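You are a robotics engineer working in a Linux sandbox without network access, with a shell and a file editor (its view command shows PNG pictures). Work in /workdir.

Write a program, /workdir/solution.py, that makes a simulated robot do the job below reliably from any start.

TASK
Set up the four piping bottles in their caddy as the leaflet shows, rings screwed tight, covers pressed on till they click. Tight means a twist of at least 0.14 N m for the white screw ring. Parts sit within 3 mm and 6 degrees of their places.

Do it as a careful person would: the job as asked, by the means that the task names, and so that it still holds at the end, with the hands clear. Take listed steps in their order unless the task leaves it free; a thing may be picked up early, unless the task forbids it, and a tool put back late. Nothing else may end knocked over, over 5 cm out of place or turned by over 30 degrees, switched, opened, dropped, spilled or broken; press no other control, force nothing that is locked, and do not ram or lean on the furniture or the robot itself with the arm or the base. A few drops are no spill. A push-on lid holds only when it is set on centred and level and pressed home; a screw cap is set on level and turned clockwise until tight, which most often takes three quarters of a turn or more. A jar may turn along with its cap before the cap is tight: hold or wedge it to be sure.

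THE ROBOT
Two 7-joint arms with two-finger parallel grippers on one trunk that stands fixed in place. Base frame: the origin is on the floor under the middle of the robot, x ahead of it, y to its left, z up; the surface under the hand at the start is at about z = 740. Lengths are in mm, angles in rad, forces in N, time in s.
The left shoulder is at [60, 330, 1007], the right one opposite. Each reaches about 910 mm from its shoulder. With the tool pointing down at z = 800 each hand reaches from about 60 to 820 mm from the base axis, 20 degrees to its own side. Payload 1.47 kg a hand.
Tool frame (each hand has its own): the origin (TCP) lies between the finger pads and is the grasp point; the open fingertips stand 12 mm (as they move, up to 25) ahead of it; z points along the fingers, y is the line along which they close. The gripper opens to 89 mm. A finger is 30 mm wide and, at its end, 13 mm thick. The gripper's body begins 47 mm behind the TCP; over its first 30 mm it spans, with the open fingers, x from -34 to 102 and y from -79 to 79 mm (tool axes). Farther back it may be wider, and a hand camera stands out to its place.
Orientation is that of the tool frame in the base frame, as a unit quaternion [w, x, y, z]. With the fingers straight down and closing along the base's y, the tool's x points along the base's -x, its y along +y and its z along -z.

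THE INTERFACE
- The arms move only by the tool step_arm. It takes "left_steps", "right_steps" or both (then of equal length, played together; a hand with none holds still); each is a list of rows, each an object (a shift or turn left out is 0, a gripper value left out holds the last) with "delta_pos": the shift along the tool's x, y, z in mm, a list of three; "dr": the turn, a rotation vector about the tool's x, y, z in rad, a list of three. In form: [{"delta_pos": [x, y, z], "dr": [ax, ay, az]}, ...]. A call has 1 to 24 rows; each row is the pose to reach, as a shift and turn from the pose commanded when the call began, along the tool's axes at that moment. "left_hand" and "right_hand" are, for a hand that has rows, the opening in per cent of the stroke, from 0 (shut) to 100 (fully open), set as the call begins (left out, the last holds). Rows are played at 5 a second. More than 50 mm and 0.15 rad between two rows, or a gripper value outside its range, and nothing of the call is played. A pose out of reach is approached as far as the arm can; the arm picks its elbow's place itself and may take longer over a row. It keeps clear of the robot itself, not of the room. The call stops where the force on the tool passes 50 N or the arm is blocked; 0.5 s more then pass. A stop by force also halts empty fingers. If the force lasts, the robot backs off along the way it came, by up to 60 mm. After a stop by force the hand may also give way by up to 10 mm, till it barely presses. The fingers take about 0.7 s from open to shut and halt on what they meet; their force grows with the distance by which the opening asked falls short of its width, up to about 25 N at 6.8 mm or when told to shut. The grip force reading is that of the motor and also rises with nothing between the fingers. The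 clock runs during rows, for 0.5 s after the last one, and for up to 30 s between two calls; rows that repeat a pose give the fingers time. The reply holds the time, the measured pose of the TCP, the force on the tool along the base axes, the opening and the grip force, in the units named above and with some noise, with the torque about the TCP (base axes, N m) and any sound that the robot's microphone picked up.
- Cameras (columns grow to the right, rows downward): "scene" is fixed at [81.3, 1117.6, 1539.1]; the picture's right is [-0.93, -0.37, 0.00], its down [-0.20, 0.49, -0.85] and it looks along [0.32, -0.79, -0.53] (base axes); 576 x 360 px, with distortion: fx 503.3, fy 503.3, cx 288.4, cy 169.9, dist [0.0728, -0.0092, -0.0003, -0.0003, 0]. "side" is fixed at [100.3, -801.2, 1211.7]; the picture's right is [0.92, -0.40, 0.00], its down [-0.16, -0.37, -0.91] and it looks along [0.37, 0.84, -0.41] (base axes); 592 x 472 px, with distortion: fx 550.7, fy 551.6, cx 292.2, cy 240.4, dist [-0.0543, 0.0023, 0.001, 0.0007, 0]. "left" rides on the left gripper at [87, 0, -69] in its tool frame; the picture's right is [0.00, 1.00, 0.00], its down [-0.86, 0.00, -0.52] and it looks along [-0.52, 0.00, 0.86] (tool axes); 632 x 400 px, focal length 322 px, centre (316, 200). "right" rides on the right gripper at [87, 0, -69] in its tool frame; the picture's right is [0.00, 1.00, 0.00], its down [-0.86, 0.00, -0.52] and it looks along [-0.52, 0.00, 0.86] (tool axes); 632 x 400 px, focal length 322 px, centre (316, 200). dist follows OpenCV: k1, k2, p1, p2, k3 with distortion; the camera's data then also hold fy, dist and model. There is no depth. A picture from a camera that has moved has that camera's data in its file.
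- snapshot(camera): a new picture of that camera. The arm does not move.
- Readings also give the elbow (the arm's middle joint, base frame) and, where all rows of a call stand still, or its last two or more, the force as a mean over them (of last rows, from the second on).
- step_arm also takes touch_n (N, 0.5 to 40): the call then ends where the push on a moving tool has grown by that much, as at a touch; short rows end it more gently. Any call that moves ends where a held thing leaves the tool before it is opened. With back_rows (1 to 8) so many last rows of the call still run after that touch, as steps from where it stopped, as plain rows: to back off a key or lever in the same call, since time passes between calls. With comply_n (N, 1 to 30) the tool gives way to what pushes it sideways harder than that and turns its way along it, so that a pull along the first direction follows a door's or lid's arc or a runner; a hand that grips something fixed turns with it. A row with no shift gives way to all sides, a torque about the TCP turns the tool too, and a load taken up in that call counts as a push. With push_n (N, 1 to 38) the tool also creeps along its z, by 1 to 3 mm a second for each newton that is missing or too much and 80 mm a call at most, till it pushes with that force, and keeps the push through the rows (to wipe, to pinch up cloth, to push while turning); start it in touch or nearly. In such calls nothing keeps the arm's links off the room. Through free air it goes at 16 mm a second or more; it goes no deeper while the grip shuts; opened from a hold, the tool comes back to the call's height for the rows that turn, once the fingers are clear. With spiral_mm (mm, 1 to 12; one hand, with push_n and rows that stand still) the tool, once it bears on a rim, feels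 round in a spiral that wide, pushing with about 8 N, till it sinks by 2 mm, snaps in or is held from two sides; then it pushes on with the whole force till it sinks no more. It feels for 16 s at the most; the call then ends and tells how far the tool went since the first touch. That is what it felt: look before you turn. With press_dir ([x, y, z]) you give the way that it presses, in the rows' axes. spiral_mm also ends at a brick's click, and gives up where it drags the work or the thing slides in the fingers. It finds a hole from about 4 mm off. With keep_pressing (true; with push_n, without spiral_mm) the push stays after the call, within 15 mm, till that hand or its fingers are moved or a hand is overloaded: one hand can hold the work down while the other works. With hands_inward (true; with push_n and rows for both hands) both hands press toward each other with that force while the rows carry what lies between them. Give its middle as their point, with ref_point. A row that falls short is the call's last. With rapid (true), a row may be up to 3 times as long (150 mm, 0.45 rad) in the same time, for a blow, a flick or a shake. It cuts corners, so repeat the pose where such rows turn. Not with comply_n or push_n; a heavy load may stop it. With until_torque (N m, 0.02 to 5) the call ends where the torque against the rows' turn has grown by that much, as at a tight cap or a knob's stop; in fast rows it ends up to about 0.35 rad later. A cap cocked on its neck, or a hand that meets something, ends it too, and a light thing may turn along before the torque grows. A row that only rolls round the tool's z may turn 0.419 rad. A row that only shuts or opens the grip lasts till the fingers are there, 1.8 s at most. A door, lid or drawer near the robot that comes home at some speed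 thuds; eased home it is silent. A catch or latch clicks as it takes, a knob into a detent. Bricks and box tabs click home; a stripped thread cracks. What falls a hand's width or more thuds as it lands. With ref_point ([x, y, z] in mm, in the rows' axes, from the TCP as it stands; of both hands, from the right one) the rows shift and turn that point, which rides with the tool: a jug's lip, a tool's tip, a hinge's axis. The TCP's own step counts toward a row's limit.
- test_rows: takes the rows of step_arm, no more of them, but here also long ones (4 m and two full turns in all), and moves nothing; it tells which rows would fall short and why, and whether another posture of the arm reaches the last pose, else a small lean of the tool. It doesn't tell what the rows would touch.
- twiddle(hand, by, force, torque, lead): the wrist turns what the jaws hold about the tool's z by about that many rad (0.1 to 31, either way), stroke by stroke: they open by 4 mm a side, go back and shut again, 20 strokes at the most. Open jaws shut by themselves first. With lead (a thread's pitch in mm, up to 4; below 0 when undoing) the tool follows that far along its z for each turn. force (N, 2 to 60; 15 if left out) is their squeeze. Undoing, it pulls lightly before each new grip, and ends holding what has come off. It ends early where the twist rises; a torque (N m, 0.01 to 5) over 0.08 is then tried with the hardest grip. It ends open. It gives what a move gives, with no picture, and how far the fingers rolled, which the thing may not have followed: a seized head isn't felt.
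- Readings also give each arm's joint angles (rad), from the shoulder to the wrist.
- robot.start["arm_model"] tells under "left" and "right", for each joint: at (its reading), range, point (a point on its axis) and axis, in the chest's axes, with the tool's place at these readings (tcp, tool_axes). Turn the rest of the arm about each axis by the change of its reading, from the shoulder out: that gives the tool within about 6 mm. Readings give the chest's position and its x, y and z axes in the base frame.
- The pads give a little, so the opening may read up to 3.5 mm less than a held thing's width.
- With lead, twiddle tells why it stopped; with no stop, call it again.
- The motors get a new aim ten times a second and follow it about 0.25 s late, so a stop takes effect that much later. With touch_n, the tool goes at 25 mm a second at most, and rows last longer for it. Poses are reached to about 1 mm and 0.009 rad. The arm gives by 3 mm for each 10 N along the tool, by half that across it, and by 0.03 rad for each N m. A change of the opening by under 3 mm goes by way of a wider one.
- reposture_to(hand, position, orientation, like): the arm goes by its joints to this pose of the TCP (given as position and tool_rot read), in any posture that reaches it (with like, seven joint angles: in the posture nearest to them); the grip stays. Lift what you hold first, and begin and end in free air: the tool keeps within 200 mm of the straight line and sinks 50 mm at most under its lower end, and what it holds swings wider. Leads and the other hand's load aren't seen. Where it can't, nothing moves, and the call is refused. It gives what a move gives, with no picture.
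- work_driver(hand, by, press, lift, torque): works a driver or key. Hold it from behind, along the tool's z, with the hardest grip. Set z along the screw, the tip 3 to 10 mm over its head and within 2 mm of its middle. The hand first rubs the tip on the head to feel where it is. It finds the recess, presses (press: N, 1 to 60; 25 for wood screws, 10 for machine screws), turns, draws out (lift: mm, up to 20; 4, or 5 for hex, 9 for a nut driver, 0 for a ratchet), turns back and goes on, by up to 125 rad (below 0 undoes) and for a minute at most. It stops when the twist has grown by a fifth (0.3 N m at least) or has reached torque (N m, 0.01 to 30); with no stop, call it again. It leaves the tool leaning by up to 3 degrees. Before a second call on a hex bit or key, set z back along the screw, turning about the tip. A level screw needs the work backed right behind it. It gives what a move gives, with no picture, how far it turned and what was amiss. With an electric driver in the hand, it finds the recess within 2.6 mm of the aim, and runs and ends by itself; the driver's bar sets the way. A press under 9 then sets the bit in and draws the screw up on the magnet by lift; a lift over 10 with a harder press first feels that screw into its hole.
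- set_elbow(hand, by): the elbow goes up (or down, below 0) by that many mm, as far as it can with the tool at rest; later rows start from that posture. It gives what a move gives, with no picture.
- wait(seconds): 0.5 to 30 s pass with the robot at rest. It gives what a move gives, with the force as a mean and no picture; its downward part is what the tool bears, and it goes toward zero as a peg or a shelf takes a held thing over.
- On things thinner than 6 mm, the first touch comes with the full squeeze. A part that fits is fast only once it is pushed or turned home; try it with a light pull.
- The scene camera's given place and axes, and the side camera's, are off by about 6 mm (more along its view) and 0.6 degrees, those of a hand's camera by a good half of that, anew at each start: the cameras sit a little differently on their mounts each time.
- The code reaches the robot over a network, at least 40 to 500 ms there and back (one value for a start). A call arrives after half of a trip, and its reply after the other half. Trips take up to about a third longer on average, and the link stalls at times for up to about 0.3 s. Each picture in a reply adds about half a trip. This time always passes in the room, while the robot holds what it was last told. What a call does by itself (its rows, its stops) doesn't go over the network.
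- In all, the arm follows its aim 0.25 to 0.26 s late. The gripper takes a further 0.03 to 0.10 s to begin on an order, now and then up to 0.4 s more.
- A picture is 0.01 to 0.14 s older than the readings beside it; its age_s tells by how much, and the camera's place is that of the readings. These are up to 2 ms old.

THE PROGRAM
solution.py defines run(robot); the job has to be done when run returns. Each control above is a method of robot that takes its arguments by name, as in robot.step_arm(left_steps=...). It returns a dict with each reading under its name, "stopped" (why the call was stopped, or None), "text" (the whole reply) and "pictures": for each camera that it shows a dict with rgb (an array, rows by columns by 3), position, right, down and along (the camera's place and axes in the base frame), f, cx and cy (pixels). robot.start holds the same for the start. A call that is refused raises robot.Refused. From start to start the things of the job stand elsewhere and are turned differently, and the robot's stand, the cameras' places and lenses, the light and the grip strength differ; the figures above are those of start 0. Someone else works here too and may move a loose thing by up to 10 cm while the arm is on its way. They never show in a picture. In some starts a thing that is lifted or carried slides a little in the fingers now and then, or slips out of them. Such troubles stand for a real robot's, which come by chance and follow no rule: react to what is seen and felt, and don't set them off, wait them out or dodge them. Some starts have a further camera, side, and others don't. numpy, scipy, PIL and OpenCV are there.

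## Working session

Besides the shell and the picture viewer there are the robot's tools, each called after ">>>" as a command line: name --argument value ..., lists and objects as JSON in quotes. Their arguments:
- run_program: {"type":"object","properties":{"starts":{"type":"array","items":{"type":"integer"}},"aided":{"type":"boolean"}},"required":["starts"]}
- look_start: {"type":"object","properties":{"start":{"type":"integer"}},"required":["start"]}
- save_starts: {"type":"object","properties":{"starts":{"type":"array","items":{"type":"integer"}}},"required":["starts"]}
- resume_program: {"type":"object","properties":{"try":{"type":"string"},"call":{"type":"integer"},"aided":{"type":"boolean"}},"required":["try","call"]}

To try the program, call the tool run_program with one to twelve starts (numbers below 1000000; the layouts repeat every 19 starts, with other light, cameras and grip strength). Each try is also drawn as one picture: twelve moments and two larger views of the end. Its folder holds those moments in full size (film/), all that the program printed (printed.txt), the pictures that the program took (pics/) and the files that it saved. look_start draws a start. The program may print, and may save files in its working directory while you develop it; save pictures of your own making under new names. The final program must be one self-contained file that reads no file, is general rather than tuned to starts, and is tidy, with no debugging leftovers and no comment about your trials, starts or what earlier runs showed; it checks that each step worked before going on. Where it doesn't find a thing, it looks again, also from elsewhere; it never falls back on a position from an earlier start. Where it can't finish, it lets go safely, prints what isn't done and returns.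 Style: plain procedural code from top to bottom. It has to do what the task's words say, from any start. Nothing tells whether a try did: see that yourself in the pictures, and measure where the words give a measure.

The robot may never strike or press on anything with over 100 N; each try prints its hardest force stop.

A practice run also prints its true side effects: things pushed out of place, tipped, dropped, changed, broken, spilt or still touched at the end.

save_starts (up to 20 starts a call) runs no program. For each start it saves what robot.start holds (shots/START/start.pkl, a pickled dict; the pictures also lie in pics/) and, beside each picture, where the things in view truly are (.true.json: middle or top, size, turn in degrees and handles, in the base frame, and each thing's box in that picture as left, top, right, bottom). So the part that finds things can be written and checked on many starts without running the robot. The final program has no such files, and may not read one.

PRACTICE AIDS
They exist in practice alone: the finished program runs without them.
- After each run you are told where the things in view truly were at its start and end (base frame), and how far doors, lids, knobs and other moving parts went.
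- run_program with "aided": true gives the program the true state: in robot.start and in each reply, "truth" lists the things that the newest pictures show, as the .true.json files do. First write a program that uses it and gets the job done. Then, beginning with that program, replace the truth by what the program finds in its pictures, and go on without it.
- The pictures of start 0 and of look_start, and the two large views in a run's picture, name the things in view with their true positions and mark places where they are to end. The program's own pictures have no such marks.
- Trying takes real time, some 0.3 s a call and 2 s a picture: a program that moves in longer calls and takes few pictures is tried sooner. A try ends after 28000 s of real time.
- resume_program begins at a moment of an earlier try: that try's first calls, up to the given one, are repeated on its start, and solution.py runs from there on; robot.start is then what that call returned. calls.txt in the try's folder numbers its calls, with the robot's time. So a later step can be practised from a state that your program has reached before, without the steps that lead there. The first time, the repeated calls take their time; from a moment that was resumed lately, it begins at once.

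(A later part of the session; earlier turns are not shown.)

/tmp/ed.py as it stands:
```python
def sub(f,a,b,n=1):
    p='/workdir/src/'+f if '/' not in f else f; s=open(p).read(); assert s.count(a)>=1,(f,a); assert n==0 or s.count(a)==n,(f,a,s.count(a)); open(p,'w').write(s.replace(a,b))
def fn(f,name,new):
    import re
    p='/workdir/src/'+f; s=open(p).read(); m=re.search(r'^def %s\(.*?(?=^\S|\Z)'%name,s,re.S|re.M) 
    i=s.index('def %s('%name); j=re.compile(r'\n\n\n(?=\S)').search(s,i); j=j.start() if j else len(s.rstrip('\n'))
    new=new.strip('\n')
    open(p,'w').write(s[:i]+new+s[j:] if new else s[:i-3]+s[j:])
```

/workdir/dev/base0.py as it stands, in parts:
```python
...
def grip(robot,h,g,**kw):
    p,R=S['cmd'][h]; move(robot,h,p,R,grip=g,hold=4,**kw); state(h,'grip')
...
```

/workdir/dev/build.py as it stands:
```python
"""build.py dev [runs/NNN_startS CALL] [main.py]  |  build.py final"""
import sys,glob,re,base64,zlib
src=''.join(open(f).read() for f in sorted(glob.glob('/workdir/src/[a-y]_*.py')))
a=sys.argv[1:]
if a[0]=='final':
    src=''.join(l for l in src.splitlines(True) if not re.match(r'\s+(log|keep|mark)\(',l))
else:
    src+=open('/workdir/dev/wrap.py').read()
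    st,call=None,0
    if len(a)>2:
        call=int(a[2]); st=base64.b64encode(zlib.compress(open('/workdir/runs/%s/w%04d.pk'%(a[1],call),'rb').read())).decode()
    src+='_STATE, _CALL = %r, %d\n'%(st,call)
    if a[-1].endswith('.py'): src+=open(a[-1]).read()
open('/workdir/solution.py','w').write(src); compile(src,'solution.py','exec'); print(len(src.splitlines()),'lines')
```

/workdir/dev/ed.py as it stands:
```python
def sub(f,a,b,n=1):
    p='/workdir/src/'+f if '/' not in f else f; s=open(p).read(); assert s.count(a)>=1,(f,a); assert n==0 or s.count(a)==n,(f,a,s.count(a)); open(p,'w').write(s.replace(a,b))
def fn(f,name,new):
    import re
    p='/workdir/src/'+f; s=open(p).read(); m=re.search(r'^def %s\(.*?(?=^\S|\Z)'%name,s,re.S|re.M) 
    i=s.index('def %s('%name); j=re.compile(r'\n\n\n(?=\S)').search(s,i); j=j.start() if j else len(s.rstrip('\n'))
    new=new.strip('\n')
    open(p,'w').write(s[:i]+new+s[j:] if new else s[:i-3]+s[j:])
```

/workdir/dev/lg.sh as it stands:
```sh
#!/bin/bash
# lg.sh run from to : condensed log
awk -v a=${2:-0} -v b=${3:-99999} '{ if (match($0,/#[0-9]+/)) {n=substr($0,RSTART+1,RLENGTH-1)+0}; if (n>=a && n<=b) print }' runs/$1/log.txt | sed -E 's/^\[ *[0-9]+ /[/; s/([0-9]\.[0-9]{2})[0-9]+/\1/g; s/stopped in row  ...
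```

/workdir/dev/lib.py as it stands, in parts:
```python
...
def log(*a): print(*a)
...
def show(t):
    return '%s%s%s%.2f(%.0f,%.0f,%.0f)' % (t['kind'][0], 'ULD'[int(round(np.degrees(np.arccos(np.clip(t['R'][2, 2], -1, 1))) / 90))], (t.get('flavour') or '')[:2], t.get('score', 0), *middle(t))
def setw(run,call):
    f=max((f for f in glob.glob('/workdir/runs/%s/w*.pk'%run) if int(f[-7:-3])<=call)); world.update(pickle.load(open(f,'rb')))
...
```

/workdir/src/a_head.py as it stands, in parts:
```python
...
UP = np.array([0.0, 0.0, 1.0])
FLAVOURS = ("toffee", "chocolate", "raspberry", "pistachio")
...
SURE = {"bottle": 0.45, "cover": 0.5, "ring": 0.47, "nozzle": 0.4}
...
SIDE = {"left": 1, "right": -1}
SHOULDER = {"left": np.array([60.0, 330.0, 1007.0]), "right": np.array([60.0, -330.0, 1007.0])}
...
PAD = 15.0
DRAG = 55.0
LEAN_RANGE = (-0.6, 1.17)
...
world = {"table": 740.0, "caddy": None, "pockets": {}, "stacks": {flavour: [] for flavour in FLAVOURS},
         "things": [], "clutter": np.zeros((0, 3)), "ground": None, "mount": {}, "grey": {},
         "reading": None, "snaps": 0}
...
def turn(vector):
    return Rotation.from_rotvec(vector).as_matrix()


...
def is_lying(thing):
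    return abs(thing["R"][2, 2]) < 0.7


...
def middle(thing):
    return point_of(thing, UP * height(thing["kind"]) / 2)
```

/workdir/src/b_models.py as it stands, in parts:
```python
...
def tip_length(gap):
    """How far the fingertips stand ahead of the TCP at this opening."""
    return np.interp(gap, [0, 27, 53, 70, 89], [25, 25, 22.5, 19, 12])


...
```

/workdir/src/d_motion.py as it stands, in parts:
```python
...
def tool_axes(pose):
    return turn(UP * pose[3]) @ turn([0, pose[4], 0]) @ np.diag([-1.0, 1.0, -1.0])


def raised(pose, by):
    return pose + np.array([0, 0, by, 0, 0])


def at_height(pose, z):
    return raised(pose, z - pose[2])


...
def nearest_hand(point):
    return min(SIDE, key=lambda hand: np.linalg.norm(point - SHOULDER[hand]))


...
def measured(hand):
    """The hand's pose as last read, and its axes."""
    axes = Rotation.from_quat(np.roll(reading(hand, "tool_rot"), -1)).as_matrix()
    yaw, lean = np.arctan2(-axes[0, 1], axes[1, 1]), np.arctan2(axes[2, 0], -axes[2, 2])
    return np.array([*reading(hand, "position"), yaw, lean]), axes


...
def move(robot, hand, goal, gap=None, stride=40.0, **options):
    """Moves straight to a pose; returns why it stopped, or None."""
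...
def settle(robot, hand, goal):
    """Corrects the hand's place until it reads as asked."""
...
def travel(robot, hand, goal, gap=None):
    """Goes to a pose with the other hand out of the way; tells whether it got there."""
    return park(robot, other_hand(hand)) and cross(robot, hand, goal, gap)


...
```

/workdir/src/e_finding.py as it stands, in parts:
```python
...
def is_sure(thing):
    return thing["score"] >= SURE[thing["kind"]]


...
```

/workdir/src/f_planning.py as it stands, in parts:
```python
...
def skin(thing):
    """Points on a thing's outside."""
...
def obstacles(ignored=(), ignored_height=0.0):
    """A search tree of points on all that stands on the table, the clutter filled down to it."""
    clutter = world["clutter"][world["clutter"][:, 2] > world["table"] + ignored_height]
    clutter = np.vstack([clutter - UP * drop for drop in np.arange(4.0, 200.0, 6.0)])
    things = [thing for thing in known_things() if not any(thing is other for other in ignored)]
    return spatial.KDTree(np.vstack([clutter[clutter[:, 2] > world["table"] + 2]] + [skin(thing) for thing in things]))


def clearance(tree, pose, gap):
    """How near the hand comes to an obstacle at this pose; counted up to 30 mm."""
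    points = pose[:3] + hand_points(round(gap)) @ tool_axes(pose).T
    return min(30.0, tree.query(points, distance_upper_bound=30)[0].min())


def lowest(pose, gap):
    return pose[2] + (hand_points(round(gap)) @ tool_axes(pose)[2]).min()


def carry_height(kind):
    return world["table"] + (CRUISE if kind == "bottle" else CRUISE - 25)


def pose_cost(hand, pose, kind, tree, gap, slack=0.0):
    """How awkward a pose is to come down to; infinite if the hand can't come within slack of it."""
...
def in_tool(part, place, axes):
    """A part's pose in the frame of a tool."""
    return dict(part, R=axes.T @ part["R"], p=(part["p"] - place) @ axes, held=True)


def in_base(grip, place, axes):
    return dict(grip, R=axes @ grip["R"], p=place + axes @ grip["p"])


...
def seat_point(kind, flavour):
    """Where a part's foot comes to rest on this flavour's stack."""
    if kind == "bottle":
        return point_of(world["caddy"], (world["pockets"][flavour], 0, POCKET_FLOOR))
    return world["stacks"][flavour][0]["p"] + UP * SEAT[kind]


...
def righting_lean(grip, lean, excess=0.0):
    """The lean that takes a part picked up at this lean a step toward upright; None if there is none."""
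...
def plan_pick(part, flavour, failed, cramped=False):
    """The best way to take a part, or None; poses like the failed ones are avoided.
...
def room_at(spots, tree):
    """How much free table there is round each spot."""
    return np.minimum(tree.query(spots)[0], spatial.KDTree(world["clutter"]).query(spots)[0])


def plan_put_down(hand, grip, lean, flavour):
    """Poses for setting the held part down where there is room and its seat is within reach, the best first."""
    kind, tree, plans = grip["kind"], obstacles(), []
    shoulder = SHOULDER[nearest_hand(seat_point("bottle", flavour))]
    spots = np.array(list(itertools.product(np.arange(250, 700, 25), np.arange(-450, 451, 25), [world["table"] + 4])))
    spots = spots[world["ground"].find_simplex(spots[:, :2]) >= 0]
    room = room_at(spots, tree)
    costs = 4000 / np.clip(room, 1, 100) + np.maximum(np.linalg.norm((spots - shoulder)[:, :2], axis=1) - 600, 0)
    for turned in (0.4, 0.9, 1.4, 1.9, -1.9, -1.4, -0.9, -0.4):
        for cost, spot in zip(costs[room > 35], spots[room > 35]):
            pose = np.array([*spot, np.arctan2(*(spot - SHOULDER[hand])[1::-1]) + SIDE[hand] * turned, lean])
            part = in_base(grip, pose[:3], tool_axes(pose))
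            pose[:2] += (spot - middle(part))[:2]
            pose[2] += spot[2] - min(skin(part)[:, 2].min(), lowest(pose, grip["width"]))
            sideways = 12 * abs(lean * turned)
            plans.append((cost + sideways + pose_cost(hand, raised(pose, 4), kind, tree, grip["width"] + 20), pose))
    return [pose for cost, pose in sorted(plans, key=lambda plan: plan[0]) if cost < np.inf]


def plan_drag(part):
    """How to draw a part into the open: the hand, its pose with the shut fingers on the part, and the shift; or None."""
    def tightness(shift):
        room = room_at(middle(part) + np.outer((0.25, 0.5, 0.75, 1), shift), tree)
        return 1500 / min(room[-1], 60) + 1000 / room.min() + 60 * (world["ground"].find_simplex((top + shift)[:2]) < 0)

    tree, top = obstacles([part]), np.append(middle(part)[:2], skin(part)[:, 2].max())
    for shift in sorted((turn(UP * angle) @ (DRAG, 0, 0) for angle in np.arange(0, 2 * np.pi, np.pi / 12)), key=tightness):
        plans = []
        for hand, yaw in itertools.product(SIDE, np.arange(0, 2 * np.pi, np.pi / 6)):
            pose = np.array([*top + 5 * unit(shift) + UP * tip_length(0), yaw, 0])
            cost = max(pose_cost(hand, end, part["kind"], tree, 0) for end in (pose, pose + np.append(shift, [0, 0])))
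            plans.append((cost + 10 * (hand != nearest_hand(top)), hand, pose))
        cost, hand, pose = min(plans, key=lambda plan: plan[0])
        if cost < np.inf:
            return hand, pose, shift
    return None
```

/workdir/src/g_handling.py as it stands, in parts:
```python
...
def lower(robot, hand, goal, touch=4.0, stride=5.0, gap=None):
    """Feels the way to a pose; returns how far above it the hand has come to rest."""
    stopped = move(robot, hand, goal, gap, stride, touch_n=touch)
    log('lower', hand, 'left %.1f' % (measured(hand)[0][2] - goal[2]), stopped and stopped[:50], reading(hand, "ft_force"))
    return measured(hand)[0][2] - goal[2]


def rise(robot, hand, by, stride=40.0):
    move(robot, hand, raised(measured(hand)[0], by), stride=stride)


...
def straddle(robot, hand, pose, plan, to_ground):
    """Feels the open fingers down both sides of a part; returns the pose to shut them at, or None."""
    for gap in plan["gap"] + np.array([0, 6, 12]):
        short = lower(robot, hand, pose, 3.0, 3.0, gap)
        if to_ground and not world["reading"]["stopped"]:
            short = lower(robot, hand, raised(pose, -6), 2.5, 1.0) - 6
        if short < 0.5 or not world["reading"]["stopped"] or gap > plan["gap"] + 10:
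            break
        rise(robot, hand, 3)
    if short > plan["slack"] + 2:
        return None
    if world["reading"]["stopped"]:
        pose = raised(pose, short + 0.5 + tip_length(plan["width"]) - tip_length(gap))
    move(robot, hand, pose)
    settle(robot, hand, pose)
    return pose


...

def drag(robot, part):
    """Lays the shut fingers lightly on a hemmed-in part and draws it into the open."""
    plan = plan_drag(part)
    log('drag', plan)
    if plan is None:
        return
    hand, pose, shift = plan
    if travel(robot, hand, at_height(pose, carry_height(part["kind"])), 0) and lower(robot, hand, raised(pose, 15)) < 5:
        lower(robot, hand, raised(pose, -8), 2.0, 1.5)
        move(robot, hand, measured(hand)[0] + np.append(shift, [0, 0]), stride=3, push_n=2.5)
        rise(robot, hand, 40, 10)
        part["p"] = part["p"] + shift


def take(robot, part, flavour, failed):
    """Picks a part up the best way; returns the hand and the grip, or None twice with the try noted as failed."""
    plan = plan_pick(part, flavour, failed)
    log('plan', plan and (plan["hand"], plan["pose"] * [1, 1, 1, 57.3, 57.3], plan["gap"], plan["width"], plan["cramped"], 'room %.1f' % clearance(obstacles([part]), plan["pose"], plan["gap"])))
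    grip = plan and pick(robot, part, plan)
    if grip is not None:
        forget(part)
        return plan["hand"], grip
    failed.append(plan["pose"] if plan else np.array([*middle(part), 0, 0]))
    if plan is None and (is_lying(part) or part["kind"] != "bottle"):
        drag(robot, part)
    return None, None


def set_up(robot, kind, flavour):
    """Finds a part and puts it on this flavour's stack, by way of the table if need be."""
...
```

```bash
cd /workdir; cp -r src src_bak_023; cat > /tmp/e.py <<'E'
exec(open('/workdir/dev/ed.py').read())
fn('f_planning.py','plan_put_down','''def righting_cost(part, tree):
    """The cost of the best grip from which a part can be turned toward upright; 0 if it is upright."""
    if part["R"][2, 2] > 0.7:
        return 0
    return min([150] + [pose_cost(hand, pose, part["kind"], tree, width + 14, slack)
                        for pose, width, slack in grips_for(part) for hand in SIDE
                        if righting_lean(in_tool(part, pose[:3], tool_axes(pose)), pose[4]) is not None])


def plan_put_down(hand, grip, lean, flavour):
    """Poses for setting the held part down with room to take it again and its seat within reach, the best first."""
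    kind, tree, plans = grip["kind"], obstacles(), []
    shoulder = SHOULDER[nearest_hand(seat_point("bottle", flavour))]
    spots = np.array(list(itertools.product(np.arange(250, 700, 25), np.arange(-450, 451, 25), [world["table"] + 4])))
    spots = spots[world["ground"].find_simplex(spots[:, :2]) >= 0]
    room = room_at(spots, tree)
    costs = 4000 / np.clip(room, 1, 100) + np.maximum(np.linalg.norm((spots - shoulder)[:, :2], axis=1) - 600, 0)
    for turned in (0.4, 0.9, 1.4, 1.9, -1.9, -1.4, -0.9, -0.4):
        for cost, spot in zip(costs[room > 35], spots[room > 35]):
            pose = np.array([*spot, np.arctan2(*(spot - SHOULDER[hand])[1::-1]) + SIDE[hand] * turned, lean])
            part = in_base(grip, pose[:3], tool_axes(pose))
            pose[:2] += (spot - middle(part))[:2]
            pose[2] += spot[2] - min(skin(part)[:, 2].min(), lowest(pose, grip["width"]))
            sideways = 12 * abs(lean * turned)
            plans.append((cost + sideways + pose_cost(hand, raised(pose, 4), kind, tree, grip["width"] + 20), pose))
    plans = [(cost + 2 * righting_cost(in_base(grip, pose[:3] - 4 * UP, tool_axes(pose)), tree), pose)
             for cost, pose in sorted(plans, key=lambda plan: plan[0])[:200] if cost < np.inf]
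    return [pose for _, pose in sorted(plans, key=lambda plan: plan[0])]
''')
fn('f_planning.py','plan_drag','''def plan_sweep(part):
    """How to push a part into the open: the hand, its pose with the shut fingers behind the part, and the shift; or None."""
    tree, own, plans = obstacles([part]), spatial.KDTree(skin(part)), []
    for angle in np.arange(0, 2 * np.pi, np.pi / 12):
        way = np.array([np.cos(angle), np.sin(angle), 0, 0, 0])
        path = middle(part) + np.outer((0.25, 0.5, 0.75, 1), SWEEP * way[:3])
        room, astray = room_at(path, tree), np.linalg.norm(path[-1, :2] - world["ground"].points.mean(0))
        for quarter, lean in itertools.product(range(4), (0, -0.25, 0.25, -0.5)):
            pose = np.array([*middle(part), angle + quarter * np.pi / 2, lean])
            pose[:3] -= tip_length(0) * tool_axes(pose)[:, 2]
            pose = raised(pose, own.mins[2] + 2 - lowest(pose, 0))
            while clearance(own, pose, 0) < 5:
                pose -= 3 * way
            for hand in SIDE:
                cost = max(pose_cost(hand, pose + share * SWEEP * way, part["kind"], tree, 0) for share in (0, 0.5, 1))
                cost += 1500 / min(room[-1], 60) + 1000 / room.min() + 0.5 * astray + 40 * abs(lean)
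                plans.append((cost, hand, pose, SWEEP * way))
    cost, *plan = min(plans, key=lambda plan: plan[0])
    return plan if cost < np.inf else None
''')
fn('g_handling.py','drag','''def sweep(robot, part):
    """Sets the shut fingers down behind a part that can't be gripped where it is, and pushes it into the open."""
    plan = plan_sweep(part)
    log('sweep', plan and (plan[0], plan[1] * [1, 1, 1, 57.3, 57.3], plan[2]))
    if plan is None:
        return
    hand, pose, shift = plan
    if travel(robot, hand, at_height(pose, carry_height(part["kind"])), 0) and lower(robot, hand, raised(pose, 50)) < 5:
        settle(robot, hand, raised(pose, 50))
        if lower(robot, hand, raised(pose, 4), 3.0, 3.0) < 3:
            lower(robot, hand, raised(pose, -6), 2.5, 1.0)
        rise(robot, hand, 2)
        start = measured(hand)[0]
        move(robot, hand, start + shift, stride=3, touch_n=8)
        log('swept', measured(hand)[0] - start, world["reading"]["stopped"])
        part["p"] = part["p"] + (measured(hand)[0] - start)[:3]
        move(robot, hand, raised(measured(hand)[0] - 0.1 * shift, 2), stride=5)
        rise(robot, hand, 60, 10)
''')
sub('g_handling.py','drag(robot, part)','sweep(robot, part)')
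sub('a_head.py','DRAG = 55.0','SWEEP = 65.0')
sub('g_handling.py','if short < 0.5 or not','if short < 1.5 or not')
E
python3 /tmp/e.py; cat > /tmp/a.py <<'E'
exec(open('/workdir/dev/lib.py').read())
for run,call,c in (('023_start94',378,(485,-106,748)),('023_start84',309,(382,-163,748)),('023_start77',444,(777,-82,748))):
    setw(run,call)
    part=min((t for t in world['things'] if t['kind']=='nozzle'),key=lambda t:np.linalg.norm(middle(t)-c)*(1 if is_sure(t) else 5))
    part['p']=part['p']+c-middle(part)
    t=time.time(); p=plan_sweep(part); print(run,show(part),np.degrees(np.arctan2(*part['R'][1::-1,2])),p and (p[0],p[1]*[1,1,1,57.3,57.3],p[2],[clearance(obstacles([part]),p[1]+s*p[2],0) for s in (0,.5,1)]),time.time()-t)
    if p:
        part['p']=part['p']+.85*p[2][:3]; q=plan_pick(part,'toffee',[]); print(q)
for run,call,hand,ax in (('023_start85',194,'left',-1),('023_start76',376,'left',1)):
    setw(run,call)
    world['things']=[t for t in world['things'] if not (t['kind']=='bottle' and t['flavour']=='chocolate')]
    R=turn([0,ax*np.pi/2,0]); grip=dict(kind='bottle',flavour='chocolate',R=R,p=np.array([-71.5*ax,0,15]),width=44,held=True)
    t=time.time(); ps=plan_put_down(hand,grip,0.,'chocolate'); print(time.time()-t,[p*[1,1,1,57.3,57.3] for p in ps[:15:3]])
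    part=dict(in_base(grip,ps[0][:3]-4*UP,tool_axes(ps[0])),score=.6); q=plan_pick(part,'chocolate',[]); print(q)
E
python3 /tmp/a.py
```

```text
023_start94 nL0.54(485,-106,748) 88.74621390700507 ('right', array([ 495.09, -143.67,  767.15,  285.02,    0.  ]), array([-16.82,  62.79,   0.  ,   0.  ,   0.  ]), [np.float64(19.2158322143456), np.float64(10.309000683905072), np.float64(14.852260455123727)]) 12.214298009872437
{'cost': np.float64(41.215389566739944), 'hand': 'right', 'pose': array([470.81, -47.45, 770.  ,   4.69,  -0.24]), 'width': 19.5, 'gap': 43.5, 'slack': np.float64(3.8462667227196334), 'cramped': False}
023_start84 nL0.60(382,-163,748) -29.678578961028844 ('left', array([ 416.77, -172.32,  766.95,  435.03,    0.  ]), array([-62.79,  16.82,   0.  ,   0.  ,   0.  ]), [np.float64(11.38640121684915), np.float64(10.817630534867499), np.float64(9.010294318298282)]) 12.20327639579773
{'cost': np.float64(134.8322540466245), 'hand': 'right', 'pose': array([ 328.48, -148.62,  768.56,   -0.52,   -0.12]), 'width': 19.5, 'gap': 33.5, 'slack': np.float64(4.053369678016338), 'cramped': False}
023_start77 nL0.45(777,-82,748) -174.66697528821092 ('right', array([765.01, -58.  , 771.52, 360.03, -28.65]), array([ -0., -65.,   0.,   0.,   0.]), [np.float64(3.849792289440498), np.float64(11.331666545712357), np.float64(10.298165201671386)]) 5.478403329849243
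{'cost': np.float64(145.94331132675592), 'hand': 'right', 'pose': array([ 771.84, -137.73,  770.24,   -3.05,    0.24]), 'width': 19.5, 'gap': 43.5, 'slack': np.float64(3.610754548785735), 'cramped': False}
6.279731512069702 [array([611.98, 157.82, 781.  ,  33.13,   0.  ]), array([606.76, 162.6 , 781.  ,  61.78,   0.  ]), array([560.88, 165.72, 781.  , -40.47,   0.  ]), array([589.22, 176.54, 781.  ,   6.17,   0.  ]), array([536.19, 191.09, 781.  , -38.54,   0.  ])]
{'cost': np.float64(64.15827622328302), 'hand': 'left', 'pose': array([617.44, 161.38, 775.51,   3.72,  -0.45]), 'width': 44.0, 'gap': 68.0, 'slack': 8, 'cramped': False}
7.5582499504089355 [array([613.13, 142.03, 781.  ,  33.9 ,   0.  ]), array([589.14, 215.7 , 781.  ,  40.57,   0.  ]), array([610.76, 148.69, 781.  ,   5.25,   0.  ]), array([610.72, 124.26, 781.  ,   2.98,   0.  ]), array([594.34, 186.87, 781.  ,  66.68,   0.  ])]
{'cost': np.float64(54.633957071391634), 'hand': 'left', 'pose': array([607.71, 138.39, 775.51,   0.59,  -0.45]), 'width': 44.0, 'gap': 68.0, 'slack': 8, 'cramped': False}
```

```bash
cd /workdir; cat > dev/main_noz.py <<'E'
def _MAIN(robot):
    world["reading"] = robot.start
    for flavour in FLAVOURS:
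        if len(world["stacks"][flavour]) == 1: set_up(robot, "nozzle", flavour)
E
python3 dev/build.py dev 023_start94 363 dev/main_noz.py; ls runs/023_start94 | grep -v -E '^[skw][0-9]'
```

```text
1724 lines
calls.txt
film
film.png
log.txt
moves.txt
pics
printed.txt
solution.py
```

>>> resume_program --try "023_start94" --call 363

```text
start 94: the program ran to its end; ended at 892 s after 107 calls; force stops 0; side effects: none; picture: runs/024_start94/film.png
truly, at the start (base frame, mm): bottle caddy middle [272.0, 15.0, 761.0], turned 91.0 degrees; toffee bottle middle [392.0, 271.0, 798.0], turned -77.0 degrees; steel star nozzle middle [419.0, -12.0, 756.0], turned -5.0 degrees; chocolate bottle middle [503.0, 304.0, 798.0], turned -71.0 degrees; steel star nozzle middle [346.0, -212.0, 748.0], turned -177.0 degrees; raspberry bottle middle [434.0, 74.0, 798.0], turned -150.0 degrees; steel star nozzle middle [540.0, 125.0, 756.0], turned -112.0 degrees; pistachio bottle middle [304.0, 277.0, 798.0], turned -81.0 degrees; steel star nozzle middle [228.0, -381.0, 756.0], turned -9.0 degrees; white screw ring middle [591.0, -104.0, 749.0], turned -45.0 degrees; orange tip cover middle [596.0, -398.0, 757.0], turned -172.0 degrees; white screw ring middle [597.0, -267.0, 749.0], turned 174.0 degrees; brown tip cover middle [225.0, -185.0, 757.0], turned -90.0 degrees; white screw ring middle [253.0, -480.0, 749.0], turned 61.0 degrees; pink tip cover middle [533.0, -114.0, 757.0], turned 8.0 degrees; white screw ring middle [446.0, -115.0, 749.0], turned -152.0 degrees
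truly, at the end (base frame, mm): bottle caddy middle [272.0, 15.0, 761.0], turned 91.0 degrees; toffee bottle middle [273.0, -98.0, 806.0], turned 1.0 degrees; steel star nozzle middle [270.0, 129.0, 870.0], turned 41.0 degrees; chocolate bottle middle [273.0, -23.0, 806.0], turned -89.0 degrees; steel star nozzle middle [274.0, -97.0, 870.0], turned -67.0 degrees; raspberry bottle middle [271.0, 52.0, 806.0], turned -89.0 degrees; steel star nozzle middle [485.0, 109.0, 748.0], turned -118.0 degrees; pistachio bottle middle [270.0, 128.0, 806.0], turned -89.0 degrees; steel star nozzle middle [273.0, -22.0, 870.0], turned -137.0 degrees; white screw ring middle [591.0, -104.0, 749.0], turned -45.0 degrees; orange tip cover middle [596.0, -398.0, 757.0], turned -172.0 degrees; white screw ring middle [597.0, -267.0, 749.0], turned 174.0 degrees; brown tip cover middle [225.0, -185.0, 757.0], turned -90.0 degrees; white screw ring middle [253.0, -480.0, 749.0], turned 61.0 degrees; pink tip cover middle [533.0, -114.0, 757.0], turned 8.0 degrees; white screw ring middle [446.0, -115.0, 749.0], turned -152.0 degrees
```

```bash
cd /workdir; W=200 dev/lg.sh 024_start94 | grep -v 'lower.*None'; W=200 dev/lg.sh 023_start94 292 363 | grep -v 'lower.*None' | grep -E 'seated|====|round'
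```

```text
[#363 p0] ===== nozzle toffee real 502 cpu 1
[#370 p3] round [ 485.2 -106.5 747.5] [rU0.64(592,-104,749), cUra0.67(534,-114,756), rU0.67(446,-116,749)]
[#376 p6] round [ 346.2 -213.6 749. ] [cUch0.69(226,-186,756), nL0.45(346,-216,750), nU0.33(332,-86,756), nL0.29(325,-223,746)]
[#376 p6] plan (right, array([ 346.1, -212.4, 769.2, 273.6, -6.9]), 43.5, 19.5, False, room 13.3)
[#382 p7] hover nL0.45(346,-216,750) shift [-0.2 4.5 -0.1] match 0.54
[#387 p7] lower right left 2.1 TOUCH [0.7, -0.1, 0.0]
[#390 p7] closed 18.2 27.5 [ 0.3 -0. 0.3] [-0.5, 0.5, 2.3]
[#393 p8] grip 0.50 [-17.5 0.3 19.4] was [-16.9 0.1 18.6] axis [99.8 -0.2 5.9] was [100. -0.8 -2.3]
[#393 p8] put down [ 366.6 -332. 772.6 -21.9 67. ] [-0.5 0.8 0.4 1.8 0. 1.7 -2.8]
[#400 p8] lower right left 11.6 TOUCH [0.2, 0.5, 0.0]
[#400 p8] down [-0.87, 1.02, 0.81, 1.78, -0.23, 1.75, -2.55]
[#403 p8] ===== nozzle toffee real 620 cpu 25
[#412 p11] round [ 351. -324.7 755.9] [nU0.47(360,-328,759)]
[#412 p11] plan (right, array([ 359.9, -328.4, 773.5, 300. , 0. ]), 43.5, 19.5, False, room 30.0)
[#418 p12] hover nU0.47(360,-328,759) shift [-0.4 -0.5 -0. ] match 0.55
[#423 p12] closed 19.0 28.2 [ 0.6 -0.2 -0.2] [0.0, 0.0, 0.0]
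[#427 p13] seat bottle [ 1. -1.1 -0. ] 0.55
[#429 p14] grip 0.52 [ 0.3 -0.4 29.1] was [ 0.5 0. 29.8] axis [ 0.4 1.8 -100. ] was [ -0.3 -0.1 -100. ]
[#429 p14] seat bottle [-0.1 -0. -0. ] 0.56
[#436 p14] lower right left 4.1 TOUCH [-0.3, -0.1, 0.3]
[#439 p15] seated nozzle [-0. 0.6 -0.7] 0.63
[#439 p15] ===== nozzle chocolate real 689 cpu 35
[#446 p18] round [332.3 -86.5 755.9] [rU0.63(447,-115,749), nU0.47(333,-87,756)]
[#446 p18] plan (right, array([334.8, -86.6, 769.7, 180. , -8.6]), 43.5, 19.5, False, room 4.9)
[#452 p19] hover nU0.47(333,-87,756) shift [0.2 0.5 0.1] match 0.53
[#457 p19] closed 18.6 28.0 [0.4 0.3 0.1] [0.0, 0.7, 1.5]
[#461 p20] seat bottle [ 2.6 -0.8 0. ] 0.55
[#463 p21] grip 0.52 [-0.2 -0.4 30.7] was [ 1.7 -0. 29.9] axis [-16.3 -0. -98.7] was [-14.4 0.2 -99. ]
[#463 p21] seat bottle [0.1 0. 0. ] 0.56
[#467 p21] lower right left 4.5 TOUCH [0.5, -0.6, 0.2]
[#470 p22] seated nozzle [-0.1 0.5 -2.3] 0.69
[#470 p22] ===== end real 760 cpu 48
[#292 p83] seated nozzle [-0. -0.1 -1.6] 0.58
[#292 p83] ===== nozzle raspberry real 844 cpu 123
[#299 p86] round [ 229.7 -379.6 756. ] [rU0.66(254,-481,749), nU0.49(229,-381,755)]
[#330 p88] ===== nozzle raspberry real 984 cpu 147
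[#338 p91] round [450.4 49.2 755.9] [nU0.47(446,48,756)]
[#363 p95] seated nozzle [-0.1 0. -2.6] 0.65
[#363 p95] ===== nozzle chocolate real 1080 cpu 160
```

```bash
cd /workdir; cat > /tmp/e.py <<'E'
exec(open('/workdir/dev/ed.py').read())
sub('g_handling.py','''    if plan is None and (is_lying(part) or part["kind"] != "bottle"):''','''    if plan is None and part["score"] > SURE[part["kind"]] and (is_lying(part) or part["kind"] != "bottle"):''')
E
python3 /tmp/e.py; python3 dev/build.py dev; df -h /workdir | tail -1
```

```text
1720 lines
/dev/vda        252G  6.4G   75G   8% /
```

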